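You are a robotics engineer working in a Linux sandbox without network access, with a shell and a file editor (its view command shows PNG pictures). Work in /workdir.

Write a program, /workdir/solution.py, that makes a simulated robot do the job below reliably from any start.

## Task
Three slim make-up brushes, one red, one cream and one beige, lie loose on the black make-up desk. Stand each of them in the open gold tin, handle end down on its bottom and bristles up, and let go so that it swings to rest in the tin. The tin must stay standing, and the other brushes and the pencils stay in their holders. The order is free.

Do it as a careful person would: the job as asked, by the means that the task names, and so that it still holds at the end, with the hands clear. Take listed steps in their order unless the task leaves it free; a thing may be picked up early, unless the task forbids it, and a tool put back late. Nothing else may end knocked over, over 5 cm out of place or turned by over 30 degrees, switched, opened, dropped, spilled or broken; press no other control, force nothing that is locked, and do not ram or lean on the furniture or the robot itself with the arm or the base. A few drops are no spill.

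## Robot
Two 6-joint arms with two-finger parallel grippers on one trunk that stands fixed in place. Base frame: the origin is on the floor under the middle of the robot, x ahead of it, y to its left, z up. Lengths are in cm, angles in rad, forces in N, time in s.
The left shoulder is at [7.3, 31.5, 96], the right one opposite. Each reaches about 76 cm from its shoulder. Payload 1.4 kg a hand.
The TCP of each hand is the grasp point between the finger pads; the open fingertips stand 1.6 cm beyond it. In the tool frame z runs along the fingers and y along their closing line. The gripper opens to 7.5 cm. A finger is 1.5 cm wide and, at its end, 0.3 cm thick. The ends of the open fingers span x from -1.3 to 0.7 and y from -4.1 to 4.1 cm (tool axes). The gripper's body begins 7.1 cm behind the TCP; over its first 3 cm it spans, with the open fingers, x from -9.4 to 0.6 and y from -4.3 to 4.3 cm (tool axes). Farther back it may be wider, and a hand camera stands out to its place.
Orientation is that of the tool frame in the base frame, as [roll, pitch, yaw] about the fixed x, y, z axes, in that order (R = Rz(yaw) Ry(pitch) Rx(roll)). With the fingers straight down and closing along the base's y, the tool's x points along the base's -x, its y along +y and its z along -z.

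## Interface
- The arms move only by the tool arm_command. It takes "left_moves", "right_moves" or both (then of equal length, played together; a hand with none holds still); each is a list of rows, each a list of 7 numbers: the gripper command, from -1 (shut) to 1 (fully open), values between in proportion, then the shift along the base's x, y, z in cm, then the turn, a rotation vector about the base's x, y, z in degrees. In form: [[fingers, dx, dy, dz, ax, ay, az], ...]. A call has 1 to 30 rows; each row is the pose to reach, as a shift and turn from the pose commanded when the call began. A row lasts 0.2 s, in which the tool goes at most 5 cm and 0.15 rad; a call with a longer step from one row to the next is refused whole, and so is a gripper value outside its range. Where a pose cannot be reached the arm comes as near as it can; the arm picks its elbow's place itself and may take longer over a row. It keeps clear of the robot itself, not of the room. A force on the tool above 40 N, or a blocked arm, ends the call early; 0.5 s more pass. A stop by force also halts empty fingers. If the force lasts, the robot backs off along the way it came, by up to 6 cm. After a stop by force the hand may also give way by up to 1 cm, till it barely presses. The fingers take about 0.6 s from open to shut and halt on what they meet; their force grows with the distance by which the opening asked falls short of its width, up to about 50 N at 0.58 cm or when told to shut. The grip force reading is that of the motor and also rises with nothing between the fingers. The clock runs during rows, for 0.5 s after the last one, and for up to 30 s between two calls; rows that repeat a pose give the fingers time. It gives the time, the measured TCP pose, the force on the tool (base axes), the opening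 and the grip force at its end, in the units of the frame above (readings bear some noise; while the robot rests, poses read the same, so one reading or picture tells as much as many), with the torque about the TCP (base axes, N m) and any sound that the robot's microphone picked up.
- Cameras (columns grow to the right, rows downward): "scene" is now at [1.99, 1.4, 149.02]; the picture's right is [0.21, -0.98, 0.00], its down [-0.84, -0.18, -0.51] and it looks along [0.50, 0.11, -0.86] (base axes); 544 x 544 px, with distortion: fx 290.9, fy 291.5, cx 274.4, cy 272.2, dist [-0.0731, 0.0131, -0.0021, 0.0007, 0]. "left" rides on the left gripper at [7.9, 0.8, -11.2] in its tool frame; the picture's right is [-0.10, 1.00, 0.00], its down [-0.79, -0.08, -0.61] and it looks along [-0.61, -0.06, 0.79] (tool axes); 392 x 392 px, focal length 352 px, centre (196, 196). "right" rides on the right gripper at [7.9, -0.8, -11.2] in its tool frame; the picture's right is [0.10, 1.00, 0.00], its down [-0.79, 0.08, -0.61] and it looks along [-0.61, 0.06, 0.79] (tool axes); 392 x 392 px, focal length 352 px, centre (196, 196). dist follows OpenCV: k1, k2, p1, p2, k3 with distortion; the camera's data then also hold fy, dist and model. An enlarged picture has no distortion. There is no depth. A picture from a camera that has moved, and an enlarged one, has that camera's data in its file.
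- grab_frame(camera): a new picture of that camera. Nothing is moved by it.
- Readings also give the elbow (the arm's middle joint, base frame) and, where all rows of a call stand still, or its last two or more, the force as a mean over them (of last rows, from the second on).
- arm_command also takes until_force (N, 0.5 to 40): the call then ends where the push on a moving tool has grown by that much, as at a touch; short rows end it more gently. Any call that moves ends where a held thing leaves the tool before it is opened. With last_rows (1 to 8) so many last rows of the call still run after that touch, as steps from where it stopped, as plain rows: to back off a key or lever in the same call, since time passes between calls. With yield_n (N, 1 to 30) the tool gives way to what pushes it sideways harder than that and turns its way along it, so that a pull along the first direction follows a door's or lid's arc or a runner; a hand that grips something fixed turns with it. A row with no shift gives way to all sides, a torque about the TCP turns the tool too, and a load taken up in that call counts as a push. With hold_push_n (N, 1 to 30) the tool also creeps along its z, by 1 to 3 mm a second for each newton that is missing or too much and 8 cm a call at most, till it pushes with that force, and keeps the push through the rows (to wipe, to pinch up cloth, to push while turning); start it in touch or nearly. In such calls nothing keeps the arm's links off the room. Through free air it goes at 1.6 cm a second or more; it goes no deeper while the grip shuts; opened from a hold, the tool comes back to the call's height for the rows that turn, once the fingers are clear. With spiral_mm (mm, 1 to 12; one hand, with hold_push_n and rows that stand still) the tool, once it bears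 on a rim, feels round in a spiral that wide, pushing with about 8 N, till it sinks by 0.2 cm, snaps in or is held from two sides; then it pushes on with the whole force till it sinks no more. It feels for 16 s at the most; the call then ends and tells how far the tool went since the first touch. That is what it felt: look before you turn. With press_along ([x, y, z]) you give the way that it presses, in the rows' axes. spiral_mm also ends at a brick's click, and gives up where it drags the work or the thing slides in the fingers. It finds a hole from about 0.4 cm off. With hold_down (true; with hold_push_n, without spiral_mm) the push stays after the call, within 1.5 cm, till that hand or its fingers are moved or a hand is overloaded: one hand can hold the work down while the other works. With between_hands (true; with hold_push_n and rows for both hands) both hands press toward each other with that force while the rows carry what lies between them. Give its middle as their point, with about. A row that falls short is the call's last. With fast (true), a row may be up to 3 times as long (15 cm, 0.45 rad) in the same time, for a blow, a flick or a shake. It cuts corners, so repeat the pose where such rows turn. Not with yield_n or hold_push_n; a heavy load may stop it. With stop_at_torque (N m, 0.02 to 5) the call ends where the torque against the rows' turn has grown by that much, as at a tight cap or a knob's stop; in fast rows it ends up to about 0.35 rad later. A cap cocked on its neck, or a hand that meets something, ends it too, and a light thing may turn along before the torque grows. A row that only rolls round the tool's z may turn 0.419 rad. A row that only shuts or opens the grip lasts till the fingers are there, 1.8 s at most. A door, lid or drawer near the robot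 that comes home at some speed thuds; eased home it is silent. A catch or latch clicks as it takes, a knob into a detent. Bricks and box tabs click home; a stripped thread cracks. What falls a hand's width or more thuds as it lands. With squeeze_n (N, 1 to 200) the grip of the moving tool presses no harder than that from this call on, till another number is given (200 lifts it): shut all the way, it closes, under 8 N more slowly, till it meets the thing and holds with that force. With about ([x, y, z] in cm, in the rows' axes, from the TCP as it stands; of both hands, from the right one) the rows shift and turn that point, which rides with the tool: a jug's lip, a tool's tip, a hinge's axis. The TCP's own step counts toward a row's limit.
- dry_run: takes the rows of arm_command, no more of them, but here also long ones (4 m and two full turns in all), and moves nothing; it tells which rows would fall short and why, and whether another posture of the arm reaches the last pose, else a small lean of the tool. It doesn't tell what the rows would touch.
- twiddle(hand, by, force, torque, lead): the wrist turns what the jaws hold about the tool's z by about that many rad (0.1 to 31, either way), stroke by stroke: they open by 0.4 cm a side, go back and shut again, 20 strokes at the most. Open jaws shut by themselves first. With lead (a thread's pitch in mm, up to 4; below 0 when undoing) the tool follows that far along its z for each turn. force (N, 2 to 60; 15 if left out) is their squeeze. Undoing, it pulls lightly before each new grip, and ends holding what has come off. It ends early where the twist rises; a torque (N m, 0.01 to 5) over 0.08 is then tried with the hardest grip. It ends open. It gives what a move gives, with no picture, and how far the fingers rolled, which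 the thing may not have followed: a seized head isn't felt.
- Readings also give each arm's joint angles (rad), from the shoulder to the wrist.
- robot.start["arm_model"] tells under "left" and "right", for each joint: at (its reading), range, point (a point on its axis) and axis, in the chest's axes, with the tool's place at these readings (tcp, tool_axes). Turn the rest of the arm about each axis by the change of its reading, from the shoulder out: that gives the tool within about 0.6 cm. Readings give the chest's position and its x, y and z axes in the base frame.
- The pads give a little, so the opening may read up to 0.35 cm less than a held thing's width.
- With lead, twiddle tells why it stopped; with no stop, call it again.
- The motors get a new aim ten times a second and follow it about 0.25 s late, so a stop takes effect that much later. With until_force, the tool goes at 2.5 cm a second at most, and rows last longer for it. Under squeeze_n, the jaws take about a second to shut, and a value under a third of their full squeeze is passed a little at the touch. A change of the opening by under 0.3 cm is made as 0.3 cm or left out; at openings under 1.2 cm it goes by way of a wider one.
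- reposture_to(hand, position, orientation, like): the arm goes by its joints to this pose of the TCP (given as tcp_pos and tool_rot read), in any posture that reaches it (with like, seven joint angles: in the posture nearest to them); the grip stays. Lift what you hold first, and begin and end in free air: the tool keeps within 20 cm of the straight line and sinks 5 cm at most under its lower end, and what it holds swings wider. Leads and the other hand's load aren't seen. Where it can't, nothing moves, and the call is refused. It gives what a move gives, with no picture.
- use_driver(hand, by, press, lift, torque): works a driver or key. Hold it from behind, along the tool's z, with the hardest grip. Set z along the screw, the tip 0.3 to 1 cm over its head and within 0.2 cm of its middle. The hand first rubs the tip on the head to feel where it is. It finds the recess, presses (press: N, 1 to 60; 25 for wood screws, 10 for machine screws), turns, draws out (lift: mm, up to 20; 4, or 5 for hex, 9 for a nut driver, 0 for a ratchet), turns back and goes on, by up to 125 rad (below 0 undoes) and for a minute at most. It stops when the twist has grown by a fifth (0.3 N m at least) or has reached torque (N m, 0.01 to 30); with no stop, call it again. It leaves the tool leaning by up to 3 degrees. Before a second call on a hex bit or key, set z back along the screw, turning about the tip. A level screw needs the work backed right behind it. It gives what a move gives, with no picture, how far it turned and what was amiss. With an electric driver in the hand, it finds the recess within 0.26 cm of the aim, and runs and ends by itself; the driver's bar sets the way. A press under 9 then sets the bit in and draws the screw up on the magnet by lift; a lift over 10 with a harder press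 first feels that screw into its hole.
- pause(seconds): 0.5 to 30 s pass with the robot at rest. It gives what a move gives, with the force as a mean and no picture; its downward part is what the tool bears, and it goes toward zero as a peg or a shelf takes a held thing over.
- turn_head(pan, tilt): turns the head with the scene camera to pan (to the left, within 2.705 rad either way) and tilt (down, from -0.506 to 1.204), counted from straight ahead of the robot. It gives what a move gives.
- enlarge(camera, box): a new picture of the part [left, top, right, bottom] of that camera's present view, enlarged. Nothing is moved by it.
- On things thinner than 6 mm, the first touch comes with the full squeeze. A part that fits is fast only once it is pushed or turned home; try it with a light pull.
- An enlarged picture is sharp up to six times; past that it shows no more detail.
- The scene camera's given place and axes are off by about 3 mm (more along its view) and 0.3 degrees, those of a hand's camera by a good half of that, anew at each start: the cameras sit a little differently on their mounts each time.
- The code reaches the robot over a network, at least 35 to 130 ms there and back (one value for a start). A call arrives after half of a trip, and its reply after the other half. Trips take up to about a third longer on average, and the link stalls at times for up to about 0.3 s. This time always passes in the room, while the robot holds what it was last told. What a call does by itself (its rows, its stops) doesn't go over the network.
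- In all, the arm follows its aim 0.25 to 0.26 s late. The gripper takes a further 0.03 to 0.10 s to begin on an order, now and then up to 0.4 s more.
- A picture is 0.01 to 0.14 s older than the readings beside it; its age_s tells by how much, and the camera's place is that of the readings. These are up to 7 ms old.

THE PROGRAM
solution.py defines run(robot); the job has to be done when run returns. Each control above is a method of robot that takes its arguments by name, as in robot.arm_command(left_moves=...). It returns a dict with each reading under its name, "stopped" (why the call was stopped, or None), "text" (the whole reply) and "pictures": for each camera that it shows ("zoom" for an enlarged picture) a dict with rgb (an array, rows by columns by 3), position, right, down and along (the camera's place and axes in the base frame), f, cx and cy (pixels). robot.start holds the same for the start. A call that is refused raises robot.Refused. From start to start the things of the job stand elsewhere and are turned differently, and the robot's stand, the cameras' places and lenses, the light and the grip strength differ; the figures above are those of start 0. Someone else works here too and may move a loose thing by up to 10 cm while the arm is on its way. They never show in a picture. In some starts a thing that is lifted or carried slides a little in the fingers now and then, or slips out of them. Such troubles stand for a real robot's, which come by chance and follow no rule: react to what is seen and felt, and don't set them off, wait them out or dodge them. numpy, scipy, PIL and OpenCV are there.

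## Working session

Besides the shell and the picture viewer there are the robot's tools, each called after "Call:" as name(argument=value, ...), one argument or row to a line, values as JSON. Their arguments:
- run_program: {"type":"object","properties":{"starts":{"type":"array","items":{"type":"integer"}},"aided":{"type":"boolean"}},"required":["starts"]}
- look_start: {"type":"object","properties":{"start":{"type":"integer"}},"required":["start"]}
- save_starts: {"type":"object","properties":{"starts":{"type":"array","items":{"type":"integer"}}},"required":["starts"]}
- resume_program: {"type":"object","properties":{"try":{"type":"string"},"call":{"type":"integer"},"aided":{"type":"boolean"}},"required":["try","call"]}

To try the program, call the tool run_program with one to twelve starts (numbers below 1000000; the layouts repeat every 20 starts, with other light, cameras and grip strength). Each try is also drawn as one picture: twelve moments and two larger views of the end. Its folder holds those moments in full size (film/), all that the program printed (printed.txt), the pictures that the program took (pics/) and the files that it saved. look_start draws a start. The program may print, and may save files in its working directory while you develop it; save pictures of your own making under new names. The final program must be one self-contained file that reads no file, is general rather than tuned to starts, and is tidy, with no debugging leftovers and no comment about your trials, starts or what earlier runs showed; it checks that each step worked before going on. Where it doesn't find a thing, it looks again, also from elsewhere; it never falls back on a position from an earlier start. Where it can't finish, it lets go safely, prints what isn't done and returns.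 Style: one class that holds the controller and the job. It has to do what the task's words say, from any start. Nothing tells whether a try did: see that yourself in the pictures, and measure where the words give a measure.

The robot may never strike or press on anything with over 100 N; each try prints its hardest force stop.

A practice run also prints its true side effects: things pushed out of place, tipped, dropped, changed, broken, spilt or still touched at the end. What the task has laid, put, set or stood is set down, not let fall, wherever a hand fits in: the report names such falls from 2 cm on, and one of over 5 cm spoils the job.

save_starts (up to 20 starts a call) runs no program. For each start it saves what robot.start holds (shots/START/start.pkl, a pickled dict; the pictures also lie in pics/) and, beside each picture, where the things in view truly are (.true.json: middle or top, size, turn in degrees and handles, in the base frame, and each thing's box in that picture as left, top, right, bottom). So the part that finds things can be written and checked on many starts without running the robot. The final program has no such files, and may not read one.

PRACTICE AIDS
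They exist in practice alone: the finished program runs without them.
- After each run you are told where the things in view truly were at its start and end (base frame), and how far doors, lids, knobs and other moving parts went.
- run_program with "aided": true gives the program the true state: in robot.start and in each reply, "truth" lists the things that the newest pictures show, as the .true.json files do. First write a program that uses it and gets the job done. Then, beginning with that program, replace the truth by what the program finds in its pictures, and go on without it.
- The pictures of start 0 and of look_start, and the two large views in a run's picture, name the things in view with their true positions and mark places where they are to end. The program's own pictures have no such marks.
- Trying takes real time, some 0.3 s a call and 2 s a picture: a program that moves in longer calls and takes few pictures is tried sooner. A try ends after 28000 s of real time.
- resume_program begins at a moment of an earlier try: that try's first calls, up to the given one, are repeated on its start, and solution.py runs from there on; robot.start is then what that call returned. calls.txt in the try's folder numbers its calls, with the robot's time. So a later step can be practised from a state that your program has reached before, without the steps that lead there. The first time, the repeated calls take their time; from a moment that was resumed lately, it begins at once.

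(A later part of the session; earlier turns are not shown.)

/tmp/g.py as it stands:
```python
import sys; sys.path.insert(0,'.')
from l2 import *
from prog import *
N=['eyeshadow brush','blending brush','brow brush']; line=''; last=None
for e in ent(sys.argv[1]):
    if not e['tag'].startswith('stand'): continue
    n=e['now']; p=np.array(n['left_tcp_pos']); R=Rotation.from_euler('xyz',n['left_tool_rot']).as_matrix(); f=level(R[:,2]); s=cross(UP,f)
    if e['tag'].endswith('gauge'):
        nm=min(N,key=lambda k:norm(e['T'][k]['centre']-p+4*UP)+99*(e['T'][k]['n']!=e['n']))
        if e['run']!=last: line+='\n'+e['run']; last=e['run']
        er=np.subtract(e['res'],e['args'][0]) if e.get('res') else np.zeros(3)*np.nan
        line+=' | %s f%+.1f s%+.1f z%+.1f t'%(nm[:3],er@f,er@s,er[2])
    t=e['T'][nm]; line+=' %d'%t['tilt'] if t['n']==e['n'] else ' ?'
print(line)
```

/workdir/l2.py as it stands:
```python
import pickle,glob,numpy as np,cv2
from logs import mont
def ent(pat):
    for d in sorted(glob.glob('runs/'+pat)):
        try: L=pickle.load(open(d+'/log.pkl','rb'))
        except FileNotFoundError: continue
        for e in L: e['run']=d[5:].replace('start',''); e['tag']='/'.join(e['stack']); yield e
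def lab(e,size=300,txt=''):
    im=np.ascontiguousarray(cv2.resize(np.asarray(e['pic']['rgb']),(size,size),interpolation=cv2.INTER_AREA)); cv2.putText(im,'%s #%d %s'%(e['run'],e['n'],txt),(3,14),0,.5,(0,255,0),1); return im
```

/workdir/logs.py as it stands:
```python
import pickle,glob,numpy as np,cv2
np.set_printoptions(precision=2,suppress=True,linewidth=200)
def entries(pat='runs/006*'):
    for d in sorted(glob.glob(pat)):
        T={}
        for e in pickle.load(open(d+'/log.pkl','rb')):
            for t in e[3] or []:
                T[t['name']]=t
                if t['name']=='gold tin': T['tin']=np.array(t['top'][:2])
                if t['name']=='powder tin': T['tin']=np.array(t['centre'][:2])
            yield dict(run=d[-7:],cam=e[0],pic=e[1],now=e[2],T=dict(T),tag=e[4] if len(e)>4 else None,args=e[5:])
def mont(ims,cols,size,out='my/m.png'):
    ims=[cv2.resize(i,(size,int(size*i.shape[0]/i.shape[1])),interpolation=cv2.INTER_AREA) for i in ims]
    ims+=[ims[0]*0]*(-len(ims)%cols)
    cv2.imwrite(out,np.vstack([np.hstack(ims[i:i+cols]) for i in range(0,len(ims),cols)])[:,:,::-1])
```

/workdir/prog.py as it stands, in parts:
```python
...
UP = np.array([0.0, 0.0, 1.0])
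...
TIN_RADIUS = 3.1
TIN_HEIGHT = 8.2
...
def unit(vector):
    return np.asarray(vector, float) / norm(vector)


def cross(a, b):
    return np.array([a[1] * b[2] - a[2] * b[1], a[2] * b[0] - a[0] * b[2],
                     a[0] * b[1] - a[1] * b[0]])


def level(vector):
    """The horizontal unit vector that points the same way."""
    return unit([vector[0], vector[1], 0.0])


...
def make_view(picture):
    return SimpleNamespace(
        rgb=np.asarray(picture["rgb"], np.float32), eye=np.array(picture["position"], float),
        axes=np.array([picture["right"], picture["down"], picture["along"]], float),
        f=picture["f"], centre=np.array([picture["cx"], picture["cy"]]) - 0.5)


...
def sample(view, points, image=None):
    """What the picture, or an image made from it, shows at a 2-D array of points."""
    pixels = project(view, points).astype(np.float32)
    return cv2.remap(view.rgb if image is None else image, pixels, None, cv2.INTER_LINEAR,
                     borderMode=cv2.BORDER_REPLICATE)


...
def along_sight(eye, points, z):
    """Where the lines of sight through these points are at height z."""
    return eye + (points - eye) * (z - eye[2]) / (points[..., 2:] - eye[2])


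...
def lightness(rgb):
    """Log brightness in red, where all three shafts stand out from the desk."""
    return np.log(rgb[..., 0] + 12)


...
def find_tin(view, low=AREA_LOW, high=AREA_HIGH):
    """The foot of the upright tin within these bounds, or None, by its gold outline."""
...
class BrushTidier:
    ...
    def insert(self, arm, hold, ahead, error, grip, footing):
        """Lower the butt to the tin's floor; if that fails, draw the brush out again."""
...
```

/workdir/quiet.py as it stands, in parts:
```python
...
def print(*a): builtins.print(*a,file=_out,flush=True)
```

Call:
run_program(
  starts=[62,63,64,65,67,68,71,72],
  aided=true,
)

```text
start 62: the program ran to its end; ended at 200 s after 184 calls; force stops 0; side effects: none; picture: runs/010_start62/film.png
truly, at the start (base frame, cm): blending brush middle [46.1, 19.2, 74.5], turned 0.0 degrees; gold tin top [55.9, 27.7, 74.4], turned 149.0 degrees; brow brush middle [47.0, -1.0, 74.5], turned 0.0 degrees; eyeshadow brush middle [39.6, 8.4, 74.5], turned 0.0 degrees; foundation cap middle [39.9, -19.1, 83.0], turned 8.0 degrees; foundation bottle middle [39.9, -19.1, 78.3], turned 8.0 degrees; perfume cap middle [36.2, -24.2, 78.6], turned 20.0 degrees; perfume bottle middle [36.2, -24.2, 75.9], turned 20.0 degrees; string light button middle [1.1, 42.2, 109.2], slid to -0.0 (shut 0.0, open 0.3); body balm jar lid middle [51.3, 40.4, 80.5], turned 0.0 degrees; body balm jar middle [51.3, 40.4, 77.6], turned 0.0 degrees; face mist bottle middle [40.4, -30.6, 79.9], turned -8.0 degrees; powder tin middle [55.9, 27.7, 78.1], turned 149.0 degrees; kabuki brush middle [46.2, -26.7, 77.5], turned 0.0 degrees; lash glue box middle [51.8, -20.5, 75.0], turned 5.0 degrees; contour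 brush middle [50.6, 53.5, 82.2], turned 2.0 degrees
truly, at the end (base frame, cm): blending brush middle [58.4, 29.2, 82.5], turned 107.0 degrees; gold tin top [56.5, 27.7, 74.4], turned 150.0 degrees; brow brush middle [58.4, 27.2, 81.9], turned 99.0 degrees; eyeshadow brush middle [58.4, 28.2, 81.9], turned 99.0 degrees; face mist pump middle [40.4, -30.6, 87.3], slid to -0.0 (shut 0.0, open 0.5); foundation cap middle [39.9, -19.1, 83.0], turned 8.0 degrees; perfume cap middle [36.2, -24.2, 78.6], turned 20.0 degrees; blush brush middle [44.3, 58.2, 82.7], turned -1.0 degrees; string light button middle [1.1, 42.2, 109.2], slid to -0.0 (shut 0.0, open 0.3); face mist bottle middle [40.4, -30.6, 79.9], turned -8.0 degrees; perfume bottle middle [36.2, -24.2, 75.9], turned 20.0 degrees; foundation bottle middle [39.9, -19.1, 78.3], turned 8.0 degrees; powder compact lid middle [39.1, -39.2, 75.4], turned to -0.0 degrees (shut 0.0, open 125.0); contour brush middle [50.6, 53.5, 82.2], turned 2.0 degrees; kabuki brush middle [46.2, -26.7, 77.5], turned 0.0 degrees; fan brush middle [50.1, 59.2, 83.4], turned -2.0 degrees
truly, parts that move: string light button slides from 0 (shut) to 3 (open) mm: -0 at the start, -0 to -0 on the way, -0 at the end; eyeshadow palette lid turns from 0 (shut) to 125 (open) degrees: -0 at the start, -0 to -0 on the way, -0 at the end; powder compact lid turns from 0 (shut) to 125 (open) degrees: -0 at the start, -0 to -0 on the way, -0 at the end; bulb mirror button slides from 0 (shut) to 3 (open) mm: -0 at the start, -0 to -0 on the way, -0 at the end; far tower top drawer slides from 0 (shut) to 270 (open) mm: 0 at the start, 0 to 0 on the way, 0 at the end; near tower top drawer slides from 0 (shut) to 270 (open) mm: 0 at the start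, 0 to 0 on the way, 0 at the end; face mist pump slides from 0 (shut) to 5 (open) mm: -0 at the start, -0 to -0 on the way, -0 at the end
All three brushes stand in the tin.

start 63: the program ran to its end; ended at 234 s after 208 calls; force stops 0; side effects: none; picture: runs/010_start63/film.png
truly, at the start (base frame, cm): blending brush middle [46.1, 19.2, 74.5], turned 0.0 degrees; gold tin top [54.6, 14.4, 74.4], turned 2.0 degrees; brow brush middle [47.0, -1.0, 74.5], turned 0.0 degrees; eyeshadow brush middle [39.6, 8.4, 74.5], turned 0.0 degrees; foundation cap middle [39.9, -19.1, 83.0], turned 8.0 degrees; foundation bottle middle [39.9, -19.1, 78.3], turned 8.0 degrees; perfume cap middle [36.2, -24.2, 78.6], turned 20.0 degrees; perfume bottle middle [36.2, -24.2, 75.9], turned 20.0 degrees; face mist pump middle [40.4, -30.6, 87.3], slid to -0.0 (shut 0.0, open 0.5); face mist bottle middle [40.4, -30.6, 79.9], turned -8.0 degrees; kabuki brush middle [46.2, -26.7, 77.5], turned 0.0 degrees; string light button middle [1.1, 42.2, 109.2], slid to -0.0 (shut 0.0, open 0.3); lash glue box middle [51.8, -20.5, 75.0], turned 5.0 degrees; powder tin middle [54.6, 14.4, 78.1], turned 2.0 degrees; body balm jar lid middle [51.3, 40.4, 80.5], turned 0.0 degrees; lipstick cap middle [48.8, -31.1, 79.4], turned 0.0 degrees
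truly, at the end (base frame, cm): blending brush middle [57.6, 14.3, 82.5], turned 109.0 degrees; brow brush middle [56.4, 12.7, 81.8], turned 68.0 degrees; eyeshadow brush middle [57.0, 13.5, 81.9], turned 76.0 degrees; face mist pump middle [40.4, -30.6, 87.3], slid to -0.0 (shut 0.0, open 0.5); foundation cap middle [39.9, -19.1, 83.0], turned 8.0 degrees; perfume cap middle [36.2, -24.2, 78.6], turned 20.0 degrees; blush brush middle [44.3, 58.2, 82.7], turned -1.0 degrees; string light button middle [1.1, 42.2, 109.2], slid to -0.0 (shut 0.0, open 0.3); face mist bottle middle [40.4, -30.6, 79.9], turned -8.0 degrees; perfume bottle middle [36.2, -24.2, 75.9], turned 20.0 degrees; foundation bottle middle [39.9, -19.1, 78.3], turned 8.0 degrees; contour brush middle [50.6, 53.5, 82.2], turned 2.0 degrees; powder compact lid middle [39.1, -39.2, 75.4], turned to -0.0 degrees (shut 0.0, open 125.0); fan brush middle [50.1, 59.2, 83.4], turned -2.0 degrees; kabuki brush middle [46.2, -26.7, 77.5], turned 0.0 degrees; eyeshadow palette lid middle [33.1, 66.3, 75.4], turned to -0.0 degrees (shut 0.0, open 125.0)
truly, parts that move: face mist pump slides from 0 (shut) to 5 (open) mm: -0 at the start, -0 to -0 on the way, -0 at the end; string light button slides from 0 (shut) to 3 (open) mm: -0 at the start, -0 to -0 on the way, -0 at the end; eyeshadow palette lid turns from 0 (shut) to 125 (open) degrees: -0 at the start, -0 to -0 on the way, -0 at the end; powder compact lid turns from 0 (shut) to 125 (open) degrees: -0 at the start, -0 to -0 on the way, -0 at the end; bulb mirror button slides from 0 (shut) to 3 (open) mm: -0 at the start, -0 to -0 on the way, -0 at the end; far tower top drawer slides from 0 (shut) to 270 (open) mm: 0 at the start, 0 to 0 on the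 way, 0 at the end
All three brushes stand in the tin.

start 64: the program ran to its end; ended at 218 s after 207 calls; force stops 0; side effects: none; picture: runs/010_start64/film.png
truly, at the start (base frame, cm): blending brush middle [46.1, 24.2, 74.5], turned 0.0 degrees; gold tin top [56.9, 21.5, 74.4], turned 94.0 degrees; brow brush middle [47.0, 4.0, 74.5], turned 0.0 degrees; eyeshadow brush middle [39.6, 13.4, 74.5], turned 0.0 degrees; foundation cap middle [39.9, -14.1, 83.0], turned 8.0 degrees; foundation bottle middle [39.9, -14.1, 78.3], turned 8.0 degrees; perfume cap middle [36.2, -19.2, 78.6], turned 20.0 degrees; face mist pump middle [40.4, -25.6, 87.3], slid to -0.0 (shut 0.0, open 0.5); perfume bottle middle [36.2, -19.2, 75.9], turned 20.0 degrees; face mist bottle middle [40.4, -25.6, 79.9], turned -8.0 degrees; kabuki brush middle [46.2, -21.7, 77.5], turned 0.0 degrees; body balm jar lid middle [51.3, 45.4, 80.5], turned 0.0 degrees; powder brush middle [61.0, -0.7, 82.7], turned 2.0 degrees; mascara wand middle [52.2, -26.0, 81.9], turned 0.0 degrees; lipstick cap middle [48.8, -26.1, 79.4], turned 0.0 degrees; lash glue box middle [51.8, -15.5, 75.0], turned 5.0 degrees
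truly, at the end (base frame, cm): blending brush middle [59.5, 21.9, 82.5], turned 82.0 degrees; gold tin top [57.2, 21.4, 74.4], turned 94.0 degrees; brow brush middle [58.8, 20.1, 81.9], turned 158.0 degrees; eyeshadow brush middle [59.2, 21.0, 81.9], turned 86.0 degrees; face mist pump middle [40.4, -25.6, 87.3], slid to -0.0 (shut 0.0, open 0.5); perfume cap middle [36.2, -19.2, 78.6], turned 20.0 degrees; face mist bottle middle [40.4, -25.6, 79.9], turned -8.0 degrees; foundation cap middle [39.9, -14.1, 83.0], turned 8.0 degrees; blush brush middle [44.3, 63.2, 82.7], turned -1.0 degrees; perfume bottle middle [36.2, -19.2, 75.9], turned 20.0 degrees; powder compact lid middle [39.1, -34.2, 75.4], turned to -0.0 degrees (shut 0.0, open 125.0); powder compact middle [39.1, -34.2, 74.5], turned 10.0 degrees; foundation bottle middle [39.9, -14.1, 78.3], turned 8.0 degrees; contour brush middle [50.6, 58.5, 82.2], turned 2.0 degrees; kabuki brush middle [46.2, -21.7, 77.5], turned 0.0 degrees; lipstick cap middle [48.8, -26.1, 79.4], turned 0.0 degrees
truly, parts that move: face mist pump slides from 0 (shut) to 5 (open) mm: -0 at the start, -0 to -0 on the way, -0 at the end; powder compact lid turns from 0 (shut) to 125 (open) degrees: -0 at the start, -0 to -0 on the way, -0 at the end; bulb mirror button slides from 0 (shut) to 3 (open) mm: -0 at the start, -0 to -0 on the way, -0 at the end; far tower top drawer slides from 0 (shut) to 270 (open) mm: 0 at the start, 0 to 0 on the way, 0 at the end
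All three brushes stand in the tin.

start 65: the program ran to its end; ended at 228 s after 213 calls; force stops 0; side effects: none; picture: runs/010_start65/film.png
truly, at the start (base frame, cm): blending brush middle [46.1, 24.2, 74.5], turned 0.0 degrees; gold tin top [53.6, 18.6, 74.4], turned 33.0 degrees; brow brush middle [47.0, 4.0, 74.5], turned 0.0 degrees; eyeshadow brush middle [39.6, 13.4, 74.5], turned 0.0 degrees; foundation cap middle [39.9, -14.1, 83.0], turned 8.0 degrees; foundation bottle middle [39.9, -14.1, 78.3], turned 8.0 degrees; perfume cap middle [36.2, -19.2, 78.6], turned 20.0 degrees; perfume bottle middle [36.2, -19.2, 75.9], turned 20.0 degrees; face mist bottle middle [40.4, -25.6, 79.9], turned -8.0 degrees; kabuki brush middle [46.2, -21.7, 77.5], turned 0.0 degrees; lash glue box middle [51.8, -15.5, 75.0], turned 5.0 degrees; body balm jar lid middle [51.3, 45.4, 80.5], turned 0.0 degrees; powder tin middle [53.6, 18.6, 78.1], turned 33.0 degrees; blotting paper pack middle [43.4, -30.4, 74.2], turned 28.0 degrees; powder compact lid middle [39.1, -34.2, 75.4], turned to -0.0 degrees (shut 0.0, open 125.0); cheek brush middle [64.4, -1.0, 81.2], turned 0.0 degrees
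truly, at the end (base frame, cm): blending brush middle [56.2, 18.4, 82.4], turned 83.0 degrees; brow brush middle [55.0, 16.8, 82.0], turned 76.0 degrees; eyeshadow brush middle [55.6, 17.6, 81.9], turned 74.0 degrees; face mist pump middle [40.4, -25.6, 87.3], slid to -0.0 (shut 0.0, open 0.5); perfume cap middle [36.2, -19.2, 78.6], turned 20.0 degrees; face mist bottle middle [40.4, -25.6, 79.9], turned -8.0 degrees; foundation cap middle [39.9, -14.1, 83.0], turned 8.0 degrees; blush brush middle [44.3, 63.2, 82.7], turned -1.0 degrees; perfume bottle middle [36.2, -19.2, 75.9], turned 20.0 degrees; powder compact lid middle [39.1, -34.2, 75.4], turned to -0.0 degrees (shut 0.0, open 125.0); powder compact middle [39.1, -34.2, 74.5], turned 10.0 degrees; foundation bottle middle [39.9, -14.1, 78.3], turned 8.0 degrees; contour brush middle [50.6, 58.5, 82.2], turned 2.0 degrees; kabuki brush middle [46.2, -21.7, 77.5], turned 0.0 degrees; lipstick cap middle [48.8, -26.1, 79.4], turned 0.0 degrees; mascara wand middle [52.2, -26.0, 81.9], turned 0.0 degrees
truly, parts that move: powder compact lid turns from 0 (shut) to 125 (open) degrees: -0 at the start, -0 to -0 on the way, -0 at the end; face mist pump slides from 0 (shut) to 5 (open) mm: -0 at the start, -0 to -0 on the way, -0 at the end; bulb mirror button slides from 0 (shut) to 3 (open) mm: -0 at the start, -0 to -0 on the way, -0 at the end; far tower top drawer slides from 0 (shut) to 270 (open) mm: 0 at the start, 0 to 0 on the way, 0 at the end
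All three brushes stand in the tin.

start 67: the program ran to its end; ended at 214 s after 188 calls; force stops 0; side effects: none; picture: runs/010_start67/film.png
truly, at the start (base frame, cm): blending brush middle [46.1, 24.2, 74.5], turned 0.0 degrees; gold tin top [57.9, 19.4, 74.4], turned -96.0 degrees; brow brush middle [47.0, 4.0, 74.5], turned 0.0 degrees; eyeshadow brush middle [39.6, 13.4, 74.5], turned 0.0 degrees; foundation cap middle [39.9, -14.1, 83.0], turned 8.0 degrees; body balm jar lid middle [51.3, 45.4, 80.5], turned 0.0 degrees; body balm jar middle [51.3, 45.4, 77.6], turned 0.0 degrees; foundation bottle middle [39.9, -14.1, 78.3], turned 8.0 degrees; perfume cap middle [36.2, -19.2, 78.6], turned 20.0 degrees; perfume bottle middle [36.2, -19.2, 75.9], turned 20.0 degrees; contour brush middle [50.6, 58.5, 82.2], turned 2.0 degrees; face mist pump middle [40.4, -25.6, 87.3], slid to -0.0 (shut 0.0, open 0.5); brush holder middle [45.9, 60.6, 78.2], turned 8.0 degrees; powder tin middle [57.9, 19.4, 78.1], turned -96.0 degrees; face mist bottle middle [40.4, -25.6, 79.9], turned -8.0 degrees; kabuki brush middle [46.2, -21.7, 77.5], turned 0.0 degrees
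truly, at the end (base frame, cm): blending brush middle [60.6, 19.9, 82.5], turned 89.0 degrees; gold tin top [58.3, 19.4, 74.4], turned -96.0 degrees; brow brush middle [59.8, 18.1, 81.8], turned 145.0 degrees; eyeshadow brush middle [60.2, 19.0, 81.9], turned 90.0 degrees; face mist pump middle [40.4, -25.6, 87.3], slid to -0.0 (shut 0.0, open 0.5); string light button middle [1.1, 47.2, 109.2], slid to -0.0 (shut 0.0, open 0.3); perfume cap middle [36.2, -19.2, 78.6], turned 20.0 degrees; face mist bottle middle [40.4, -25.6, 79.9], turned -8.0 degrees; foundation cap middle [39.9, -14.1, 83.0], turned 8.0 degrees; blush brush middle [44.3, 63.2, 82.7], turned -1.0 degrees; perfume bottle middle [36.2, -19.2, 75.9], turned 20.0 degrees; powder compact lid middle [39.1, -34.2, 75.4], turned to -0.0 degrees (shut 0.0, open 125.0); powder compact middle [39.1, -34.2, 74.5], turned 10.0 degrees; foundation bottle middle [39.9, -14.1, 78.3], turned 8.0 degrees; contour brush middle [50.6, 58.5, 82.2], turned 2.0 degrees; kabuki brush middle [46.2, -21.7, 77.5], turned 0.0 degrees
truly, parts that move: face mist pump slides from 0 (shut) to 5 (open) mm: -0 at the start, -0 to -0 on the way, -0 at the end; string light button slides from 0 (shut) to 3 (open) mm: -0 at the start, -0 to -0 on the way, -0 at the end; powder compact lid turns from 0 (shut) to 125 (open) degrees: -0 at the start, -0 to -0 on the way, -0 at the end; bulb mirror button slides from 0 (shut) to 3 (open) mm: -0 at the start, -0 to -0 on the way, -0 at the end
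All three brushes stand in the tin.

start 68: the program ran to its end; ended at 195 s after 187 calls; force stops 0; side effects: none; picture: runs/010_start68/film.png
truly, at the start (base frame, cm): blending brush middle [46.1, 24.2, 74.5], turned 0.0 degrees; gold tin top [56.0, 13.3, 74.4], turned 165.0 degrees; brow brush middle [47.0, 4.0, 74.5], turned 0.0 degrees; eyeshadow brush middle [39.6, 13.4, 74.5], turned 0.0 degrees; foundation cap middle [39.9, -14.1, 83.0], turned 8.0 degrees; foundation bottle middle [39.9, -14.1, 78.3], turned 8.0 degrees; perfume cap middle [36.2, -19.2, 78.6], turned 20.0 degrees; face mist pump middle [40.4, -25.6, 87.3], slid to -0.0 (shut 0.0, open 0.5); perfume bottle middle [36.2, -19.2, 75.9], turned 20.0 degrees; face mist bottle middle [40.4, -25.6, 79.9], turned -8.0 degrees; kabuki brush middle [46.2, -21.7, 77.5], turned 0.0 degrees; body balm jar lid middle [51.3, 45.4, 80.5], turned 0.0 degrees; powder tin middle [56.0, 13.3, 78.1], turned 165.0 degrees; powder brush middle [61.0, -0.7, 82.7], turned 2.0 degrees; lipstick cap middle [48.8, -26.1, 79.4], turned 0.0 degrees; lash glue box middle [51.8, -15.5, 75.0], turned 5.0 degrees
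truly, at the end (base frame, cm): blending brush middle [58.7, 13.6, 82.5], turned 80.0 degrees; brow brush middle [57.9, 11.8, 81.9], turned 131.0 degrees; eyeshadow brush middle [58.3, 12.7, 81.8], turned 73.0 degrees; face mist pump middle [40.4, -25.6, 87.3], slid to -0.0 (shut 0.0, open 0.5); string light button middle [1.1, 47.2, 109.2], slid to -0.0 (shut 0.0, open 0.3); perfume cap middle [36.2, -19.2, 78.6], turned 20.0 degrees; face mist bottle middle [40.4, -25.6, 79.9], turned -8.0 degrees; foundation cap middle [39.9, -14.1, 83.0], turned 8.0 degrees; blush brush middle [44.3, 63.2, 82.7], turned -1.0 degrees; perfume bottle middle [36.2, -19.2, 75.9], turned 20.0 degrees; powder compact lid middle [39.1, -34.2, 75.4], turned to -0.0 degrees (shut 0.0, open 125.0); powder compact middle [39.1, -34.2, 74.5], turned 10.0 degrees; foundation bottle middle [39.9, -14.1, 78.3], turned 8.0 degrees; contour brush middle [50.6, 58.5, 82.2], turned 2.0 degrees; kabuki brush middle [46.2, -21.7, 77.5], turned 0.0 degrees; lipstick cap middle [48.8, -26.1, 79.4], turned 0.0 degrees
truly, parts that move: face mist pump slides from 0 (shut) to 5 (open) mm: -0 at the start, -0 to -0 on the way, -0 at the end; string light button slides from 0 (shut) to 3 (open) mm: -0 at the start, -0 to -0 on the way, -0 at the end; eyeshadow palette lid turns from 0 (shut) to 125 (open) degrees: -0 at the start, -0 to -0 on the way, -0 at the end; powder compact lid turns from 0 (shut) to 125 (open) degrees: -0 at the start, -0 to -0 on the way, -0 at the end; bulb mirror button slides from 0 (shut) to 3 (open) mm: -0 at the start, -0 to -0 on the way, -0 at the end; far tower top drawer slides from 0 (shut) to 270 (open) mm: 0 at the start, 0 to 0 on the way, 0 at the end
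All three brushes stand in the tin.

start 71: the program ran to its end; ended at 221 s after 206 calls; force stops 0; side effects: none; picture: runs/010_start71/film.png
truly, at the start (base frame, cm): blending brush middle [46.1, 24.2, 74.5], turned 0.0 degrees; gold tin top [56.9, 33.9, 74.4], turned -172.0 degrees; brow brush middle [47.0, 4.0, 74.5], turned 0.0 degrees; eyeshadow brush middle [39.6, 13.4, 74.5], turned 0.0 degrees; foundation cap middle [39.9, -14.1, 83.0], turned 8.0 degrees; foundation bottle middle [39.9, -14.1, 78.3], turned 8.0 degrees; perfume cap middle [36.2, -19.2, 78.6], turned 20.0 degrees; perfume bottle middle [36.2, -19.2, 75.9], turned 20.0 degrees; face mist bottle middle [40.4, -25.6, 79.9], turned -8.0 degrees; kabuki brush middle [46.2, -21.7, 77.5], turned 0.0 degrees; body balm jar lid middle [51.3, 45.4, 80.5], turned 0.0 degrees; lash glue box middle [51.8, -15.5, 75.0], turned 5.0 degrees; powder tin middle [56.9, 33.9, 78.1], turned -172.0 degrees; body balm jar middle [51.3, 45.4, 77.6], turned 0.0 degrees; string light button middle [1.1, 47.2, 109.2], slid to -0.0 (shut 0.0, open 0.3); blotting paper pack middle [43.4, -30.4, 74.2], turned 28.0 degrees
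truly, at the end (base frame, cm): blending brush middle [59.0, 35.2, 82.5], turned 62.0 degrees; gold tin top [57.1, 33.9, 74.4], turned -172.0 degrees; brow brush middle [59.0, 33.3, 81.9], turned 148.0 degrees; eyeshadow brush middle [59.1, 34.2, 81.8], turned 94.0 degrees; face mist pump middle [40.4, -25.6, 87.3], slid to -0.0 (shut 0.0, open 0.5); string light button middle [1.1, 47.2, 109.2], slid to -0.0 (shut 0.0, open 0.3); perfume cap middle [36.2, -19.2, 78.6], turned 20.0 degrees; face mist bottle middle [40.4, -25.6, 79.9], turned -8.0 degrees; foundation cap middle [39.9, -14.1, 83.0], turned 8.0 degrees; blush brush middle [44.3, 63.2, 82.7], turned -1.0 degrees; perfume bottle middle [36.2, -19.2, 75.9], turned 20.0 degrees; powder compact lid middle [39.1, -34.2, 75.4], turned to -0.0 degrees (shut 0.0, open 125.0); powder compact middle [39.1, -34.2, 74.5], turned 10.0 degrees; foundation bottle middle [39.9, -14.1, 78.3], turned 8.0 degrees; contour brush middle [50.6, 58.5, 82.2], turned 2.0 degrees; kabuki brush middle [46.2, -21.7, 77.5], turned 0.0 degrees
truly, parts that move: string light button slides from 0 (shut) to 3 (open) mm: -0 at the start, -0 to -0 on the way, -0 at the end; eyeshadow palette lid turns from 0 (shut) to 125 (open) degrees: -0 at the start, -0 to -0 on the way, -0 at the end; powder compact lid turns from 0 (shut) to 125 (open) degrees: -0 at the start, -0 to -0 on the way, -0 at the end; bulb mirror button slides from 0 (shut) to 3 (open) mm: -0 at the start, -0 to -0 on the way, -0 at the end; far tower top drawer slides from 0 (shut) to 270 (open) mm: 0 at the start, 0 to 0 on the way, 0 at the end; near tower top drawer slides from 0 (shut) to 270 (open) mm: 0 at the start, 0 to 0 on the way, 0 at the end; face mist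 pump slides from 0 (shut) to 5 (open) mm: -0 at the start, -0 to -0 on the way, -0 at the end
Setback: the brush does not lie where it was seen.
All three brushes stand in the tin.

start 72: the program ran to its end; ended at 202 s after 191 calls; force stops 0; side effects: none; picture: runs/010_start72/film.png
truly, at the start (base frame, cm): blending brush middle [46.1, 24.2, 74.5], turned 0.0 degrees; gold tin top [56.0, 15.4, 74.4], turned 46.0 degrees; brow brush middle [47.0, 4.0, 74.5], turned 0.0 degrees; eyeshadow brush middle [39.6, 13.4, 74.5], turned 0.0 degrees; foundation cap middle [39.9, -14.1, 83.0], turned 8.0 degrees; foundation bottle middle [39.9, -14.1, 78.3], turned 8.0 degrees; perfume cap middle [36.2, -19.2, 78.6], turned 20.0 degrees; perfume bottle middle [36.2, -19.2, 75.9], turned 20.0 degrees; body balm jar lid middle [51.3, 45.4, 80.5], turned 0.0 degrees; face mist pump middle [40.4, -25.6, 87.3], slid to -0.0 (shut 0.0, open 0.5); body balm jar middle [51.3, 45.4, 77.6], turned 0.0 degrees; face mist bottle middle [40.4, -25.6, 79.9], turned -8.0 degrees; kabuki brush middle [46.2, -21.7, 77.5], turned 0.0 degrees; powder tin middle [56.0, 15.4, 78.1], turned 46.0 degrees; lash glue box middle [51.8, -15.5, 75.0], turned 5.0 degrees; contour brush middle [50.6, 58.5, 82.2], turned 2.0 degrees
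truly, at the end (base frame, cm): blending brush middle [59.0, 14.7, 82.4], turned 71.0 degrees; brow brush middle [57.7, 13.2, 82.0], turned 114.0 degrees; eyeshadow brush middle [58.4, 13.9, 81.9], turned 62.0 degrees; face mist pump middle [40.4, -25.6, 87.3], slid to -0.0 (shut 0.0, open 0.5); string light button middle [1.1, 47.2, 109.2], slid to -0.0 (shut 0.0, open 0.3); perfume cap middle [36.2, -19.2, 78.6], turned 20.0 degrees; face mist bottle middle [40.4, -25.6, 79.9], turned -8.0 degrees; foundation cap middle [39.9, -14.1, 83.0], turned 8.0 degrees; blush brush middle [44.3, 63.2, 82.7], turned -1.0 degrees; perfume bottle middle [36.2, -19.2, 75.9], turned 20.0 degrees; powder compact lid middle [39.1, -34.2, 75.4], turned to -0.0 degrees (shut 0.0, open 125.0); powder compact middle [39.1, -34.2, 74.5], turned 10.0 degrees; foundation bottle middle [39.9, -14.1, 78.3], turned 8.0 degrees; contour brush middle [50.6, 58.5, 82.2], turned 2.0 degrees; kabuki brush middle [46.2, -21.7, 77.5], turned 0.0 degrees; lipstick cap middle [48.8, -26.1, 79.4], turned 0.0 degrees
truly, parts that move: face mist pump slides from 0 (shut) to 5 (open) mm: -0 at the start, -0 to -0 on the way, -0 at the end; string light button slides from 0 (shut) to 3 (open) mm: -0 at the start, -0 to -0 on the way, -0 at the end; powder compact lid turns from 0 (shut) to 125 (open) degrees: -0 at the start, -0 to -0 on the way, -0 at the end; bulb mirror button slides from 0 (shut) to 3 (open) mm: -0 at the start, -0 to -0 on the way, -0 at the end
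All three brushes stand in the tin.
```

View /workdir/runs/010_start71/film.png

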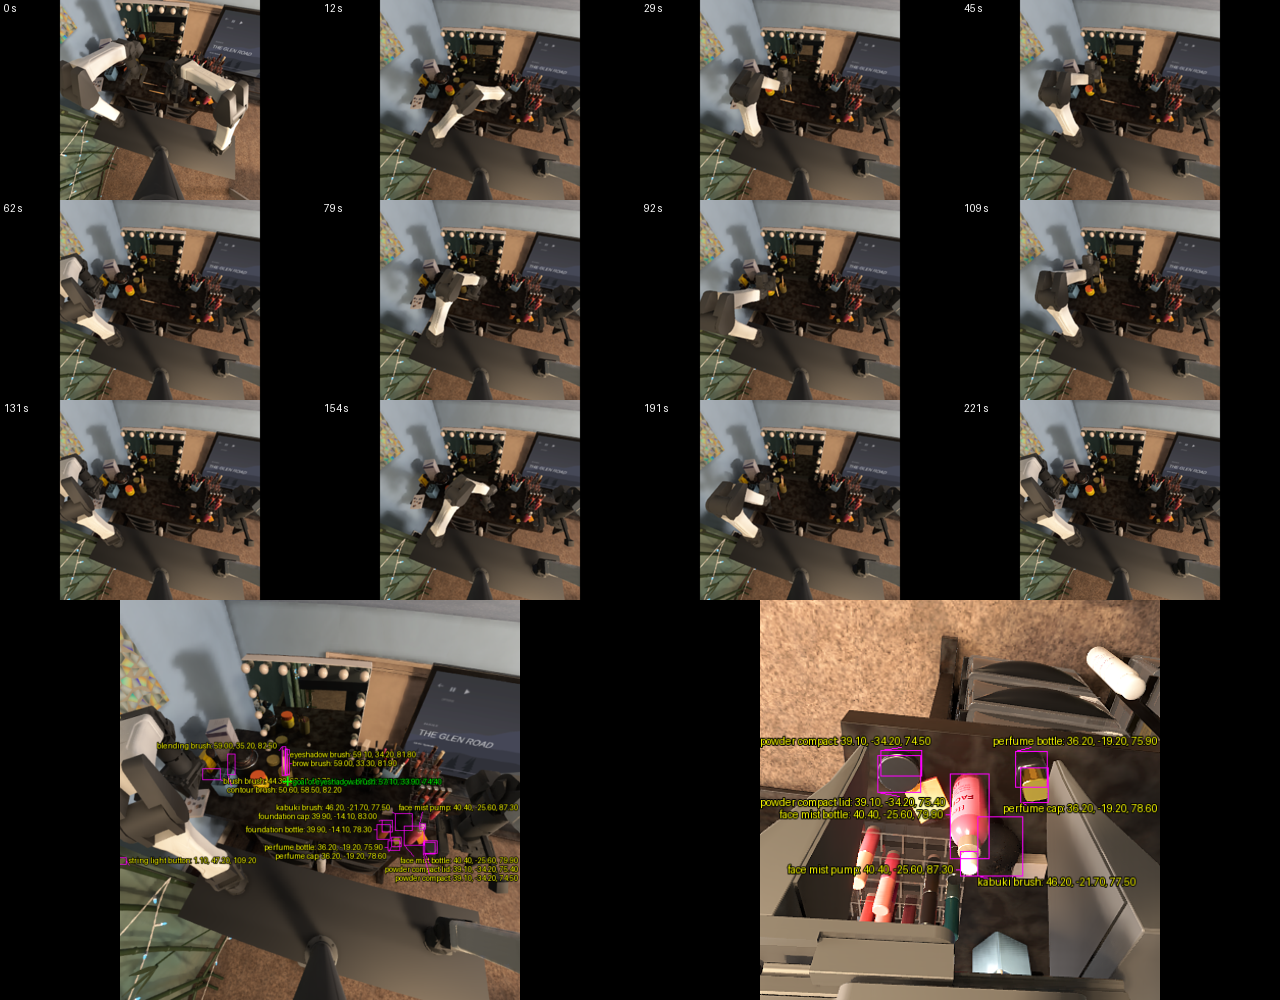

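```bash
cd /workdir && grep -E '^(>|<|!)' runs/010_start71/out.txt | grep -E 'pick|plan_shift|!|find_brushes|lay' | cut -c1-400; python /tmp/g.py '010*' | grep -v nan | cut -c1-200; grep -h 'profile_shift' runs/010*/out.txt | awk '{print $3}' | sort | uniq -c
```

```text
< find_brushes [{'butt': [39.64, 22.13, 74.5], 'way': [-0.0, 1.0, 0.0], 'evidence': -0.52, 'sure': True, 'sides': [0.95, 0.96]}, {'butt': [46.25, 33.35, 74.5], 'way': [0.0, 1.0, 0.0], 'evidence': -0.55, 'sure': True, 'sides': [0.94, 0.97]}, {'butt': [47.0, 12.38, 74.5], 'way': [-0.0, 1.0, 0.0], 'evidence': -0.51, 'sure': True, 'sides': [1.0, 0.94]}]  0.5s
> pick {'arm': {'hand': 'left', 'opening': 7.5}, 'hold': {'butt': [11.19, 0.0, 5.73], 'way': [0.93, 0.0, 0.37], 'along': 12.5, 'tilt': 22, 'facing': 1}, 'opening': 4.0, 'ease': 3.0}
< find_brushes [{'butt': [46.19, 33.28, 74.5], 'way': [0.0, 1.0, 0.0], 'evidence': -0.54, 'sure': True, 'sides': [0.94, 0.97]}, {'butt': [46.95, 12.33, 74.5], 'way': [-0.0, 1.0, 0.0], 'evidence': -0.5, 'sure': True, 'sides': [1.0, 0.95]}]  0.4s
> pick {'arm': {'hand': 'left', 'opening': 2.6}, 'hold': {'butt': [11.19, 0.0, 5.73], 'way': [0.93, 0.0, 0.37], 'along': 12.5, 'tilt': 22, 'facing': 1}, 'opening': 4.0, 'ease': 3.0}
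! refind RuntimeError('the brush does not lie where it was seen')
! pick RuntimeError('the brush does not lie where it was seen')
< find_brushes [{'butt': [47.46, 39.3, 74.5], 'way': [0.0, 1.0, 0.0], 'evidence': -0.5, 'sure': True, 'sides': [0.92, 0.96]}, {'butt': [46.95, 12.32, 74.5], 'way': [-0.0, 1.0, 0.0], 'evidence': -0.5, 'sure': True, 'sides': [1.0, 0.95]}]  0.5s
> pick {'arm': {'hand': 'left', 'opening': 4.0}, 'hold': {'butt': [11.19, 0.0, 5.73], 'way': [0.93, 0.0, 0.37], 'along': 12.5, 'tilt': 22, 'facing': 1}, 'opening': 4.0, 'ease': 3.0}
< find_brushes [{'butt': [46.97, 12.38, 74.5], 'way': [-0.0, 1.0, 0.0], 'evidence': -0.49, 'sure': True, 'sides': [1.0, 0.95]}]  0.3s
< plan_shift [{'arm': {'hand': 'left', 'opening': 2.6}, 'hold': {'butt': [7.48, 0.0, -0.34], 'way': [0.98, 0.0, -0.17], 'along': 8, 'tilt': -10, 'facing': 1}, 'opening': 4.0, 'ease': 2.95}, [[45.44, 9.94, 75.46]]]  1.2s
> pick {'arm': {'hand': 'left', 'opening': 2.6}, 'hold': {'butt': [7.48, 0.0, -0.34], 'way': [0.98, 0.0, -0.17], 'along': 8, 'tilt': -10, 'facing': 1}, 'opening': 4.0, 'ease': 2.95}
> lay {'butt': [7.48, 0.0, -0.34], 'way': [0.98, 0.0, -0.17], 'along': 8, 'tilt': -10, 'facing': 1} [[45.44, 9.94, 75.46]]
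< find_brushes [{'butt': [50.53, 15.45, 74.5], 'way': [0.69, 0.73, 0.0], 'evidence': -0.45, 'sure': True, 'sides': [0.97, 0.95]}]  0.5s
> pick {'arm': {'hand': 'left', 'opening': 2.6}, 'hold': {'butt': [11.19, 0.0, 5.73], 'way': [0.93, 0.0, 0.37], 'along': 12.5, 'tilt': 22, 'facing': 1}, 'opening': 4.0, 'ease': 3.0}
< find_brushes []  0.3s

      7 -0.02
      4 -0.05
     14 0.0
     16 0.02
      2 0.05
      4 0.08
      1 0.1
```

```bash
cd /workdir && cat > /tmp/c.py <<'E'
import sys; sys.path.insert(0,'.')
from l2 import *
from prog import *
ims=[]
for e in ent(sys.argv[1]):
    if e['tag']=='survey' and e['pic']['f']>1000: ims.append(e)
print(len(ims), ims[0]['pic']['rgb'].shape, ims[0]['pic']['f'])
by={}
for e in ims: by.setdefault(e['run'],[]).append(e)
out=[]
for r,l in list(by.items())[:int(sys.argv[2])]:
    out+=[lab(l[1],380),lab(l[-2],380),lab(l[-1],380)]
mont(out,3,380)
E
python /tmp/c.py '010*' 4
```

```text
43 (544, 544, 3) 1157.9
```

View /workdir/my/m.png

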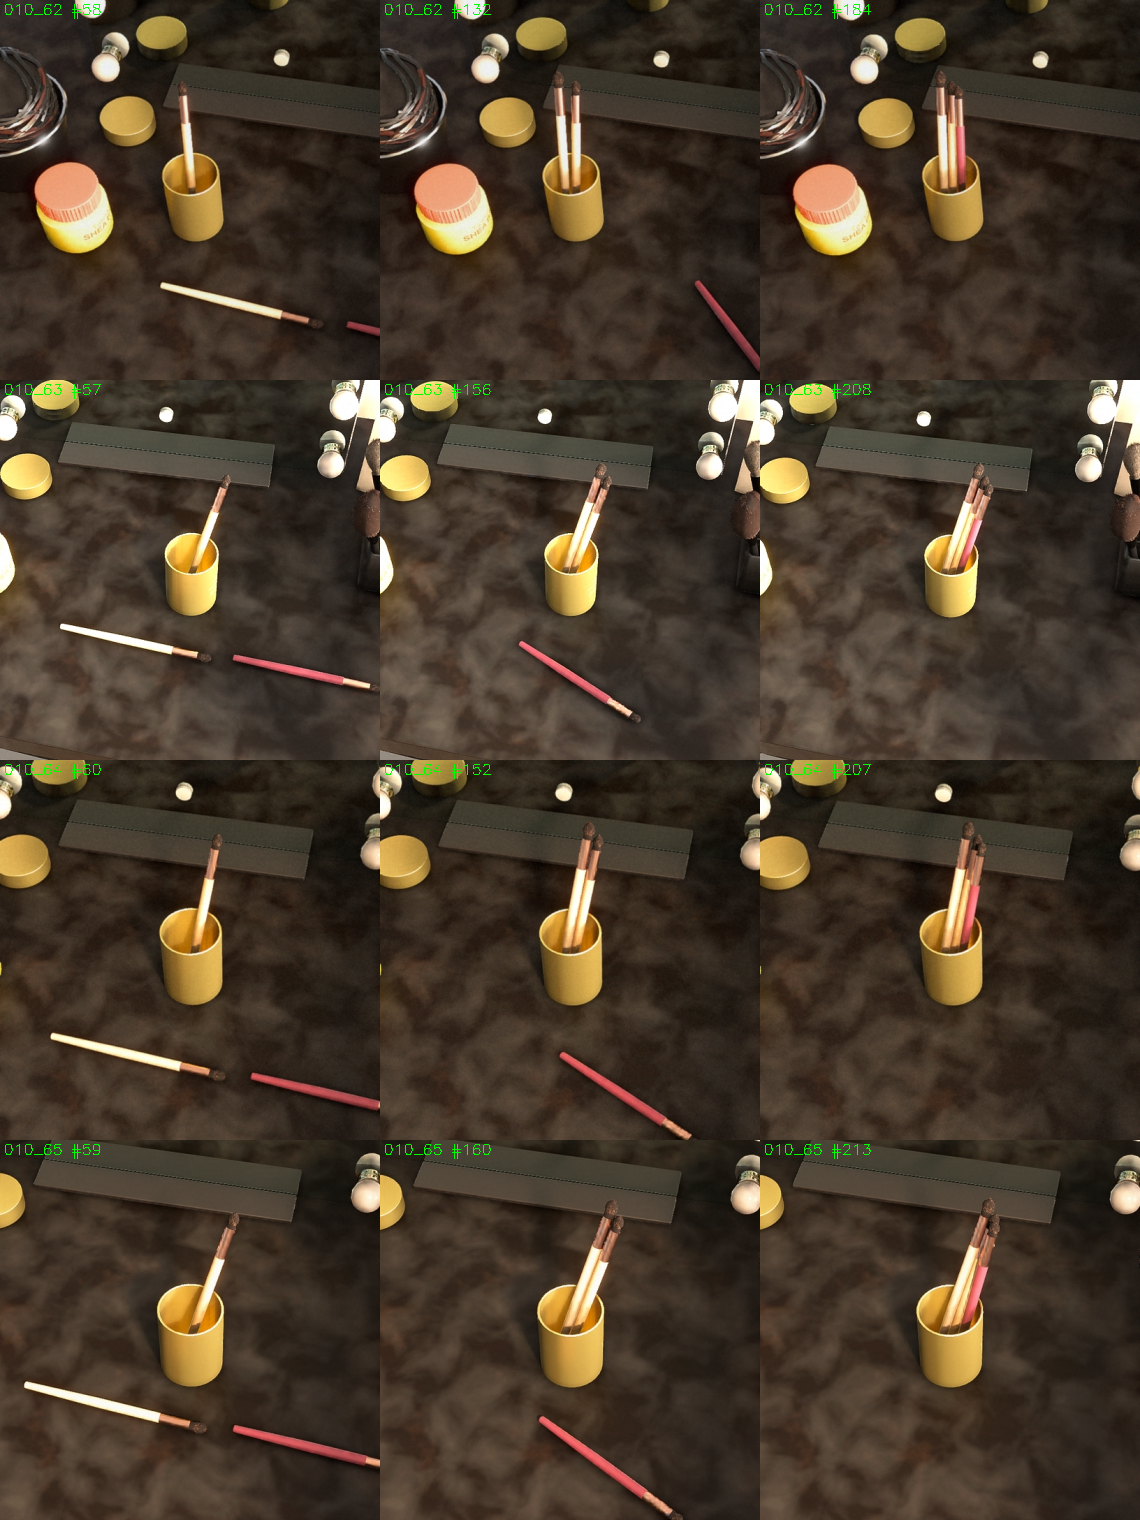

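```bash
cd /workdir && cat > /tmp/c2.py <<'E'
import sys; sys.path.insert(0,'.')
from l2 import *
from prog import *
def sheaf_width(view, tin):
    away = level(tin - view.eye)
    angles = np.radians(np.arange(-100, 100, 0.5))[:, None]
    radii = TIN_RADIUS + np.arange(0.7, 2.0, 0.2)
    arc = np.cos(angles) * away + np.sin(angles) * cross(UP, away)
    light = lightness(sample(view, tin + TIN_HEIGHT * UP + radii[:, None, None] * arc))
    lit = light > np.percentile(light, 35) + 0.75
    return (lit.sum(1) * radii * np.radians(0.5))
res={0:[],1:[],2:[],3:[]}; odd=[]
for pat in ('007*','008*','009*','010*'):
  for e in ent(pat):
    if e['tag']=='survey' and 1150<e['pic']['f']:
        v=make_view(e['pic'])
        T=e['T']; tt=T.get('gold tin') or T.get('powder tin')
        c=np.array(tt.get('centre',tt.get('top')))
        tin=find_tin(v,c[:2]-8,c[:2]+8)
        if tin is None: continue
        n=sum(T[k].get('centre')[2]>78 for k in T if 'brush' in k)
        w=sheaf_width(v,tin); res[n].append(np.median(w))
        if abs(np.median(w)-n*1.0)>0.55: odd.append(lab(e,300,'%d %.1f'%(n,np.median(w))))
for n in res: print(n,np.round(sorted(res[n]),1))
if odd: mont(odd[:16],4,300)
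E
python /tmp/c2.py
```

```text
0 [0. 0. 0. 0. 0. 0. 0. 0. 0. 0. 0. 0. 0. 0. 0. 0. 0. 0. 0.]
1 [1.  1.  1.  1.  1.1 1.1 1.1 1.1 1.1 1.1 1.1 1.1 1.1 1.1 1.1 1.1 1.1 1.2 1.2 1.2 1.2 1.2]
2 [2.  2.  2.1 2.1 2.1 2.1 2.1 2.1 2.1 2.1 2.1 2.2 2.2 2.2 2.2 2.2 2.2 2.2 2.2 2.2 2.2 2.2 2.2 2.2 2.2 2.3 2.3 2.3 2.3 2.3 2.3 2.3]
3 [2.5 2.7 2.8 2.9 2.9 3.  3.  3.  3.  3.1 3.1 3.1 3.1 3.1]
```

```bash
cd /workdir && sed -i 's/np.arange(0.7, 2.0, 0.2)/np.arange(0.35, 0.8, 0.1)/; s/^for n in res: print.*/for n in res: print(n,np.round(sorted(res[n]),2))/' /tmp/c2.py && sed -i "s/T=e\['T'\]; tt=T.get('gold tin') or T.get('powder tin')/T=e['T']; tt=T.get('gold tin') or T.get('powder tin')/; s/1150<e/1000<e/" /tmp/c2.py && python /tmp/c2.py
```

```text
Traceback (most recent call last):
  File "/tmp/c2.py", line 18, in <module>
    c=np.array(tt.get('centre',tt.get('top')))
               ^^^^^^
AttributeError: 'NoneType' object has no attribute 'get'
```

```bash
cd /workdir && python - <<'E'
s=open('/tmp/c2.py').read()
s=s.replace("""        c=np.array(tt.get('centre',tt.get('top')))
""","""        c=along_sight(v.eye,v.eye+unit(np.append((272-v.centre)/v.f,1)@v.axes),79.)
""")
open('/tmp/c2.py','w').write(s)
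E
python /tmp/c2.py
```

```text
0 [0. 0. 0. 0. 0. 0. 0. 0. 0. 0. 0. 0. 0. 0. 0. 0. 0. 0. 0. 0. 0. 0. 0. 0. 0. 0. 0. 0. 0. 0. 0. 0. 0. 0. 0. 0. 0.]
1 [1.04 1.04 1.04 1.05 1.05 1.05 1.08 1.08 1.08 1.08 1.08 1.08 1.08 1.08 1.08 1.08 1.08 1.08 1.08 1.08 1.08 1.08 1.08 1.08 1.08 1.11 1.11 1.11 1.11 1.11 1.11 1.11 1.11 1.11 1.11 1.11 1.11 1.11 1.11
 1.11 1.12 1.12 1.12 1.14 1.15 1.17 1.17 1.17 1.21]
2 [1.97 2.03 2.03 2.04 2.05 2.05 2.05 2.06 2.07 2.07 2.08 2.08 2.08 2.08 2.08 2.08 2.08 2.08 2.09 2.09 2.1  2.11 2.11 2.11 2.11 2.12 2.12 2.12 2.12 2.13 2.14 2.14 2.14 2.15 2.15 2.16 2.16 2.16 2.16
 2.17 2.17 2.17 2.18 2.18 2.18 2.19 2.2  2.2  2.2  2.2  2.2  2.2  2.2  2.22 2.23 2.23 2.26 2.28 2.29 2.29 2.32]
3 [2.65 2.74 2.81 2.94 2.95 2.96 2.99 2.99 2.99 3.01 3.01 3.01 3.02 3.03 3.06 3.07 3.07 3.08 3.09 3.1  3.14 3.16 3.16 3.17 3.34]
```

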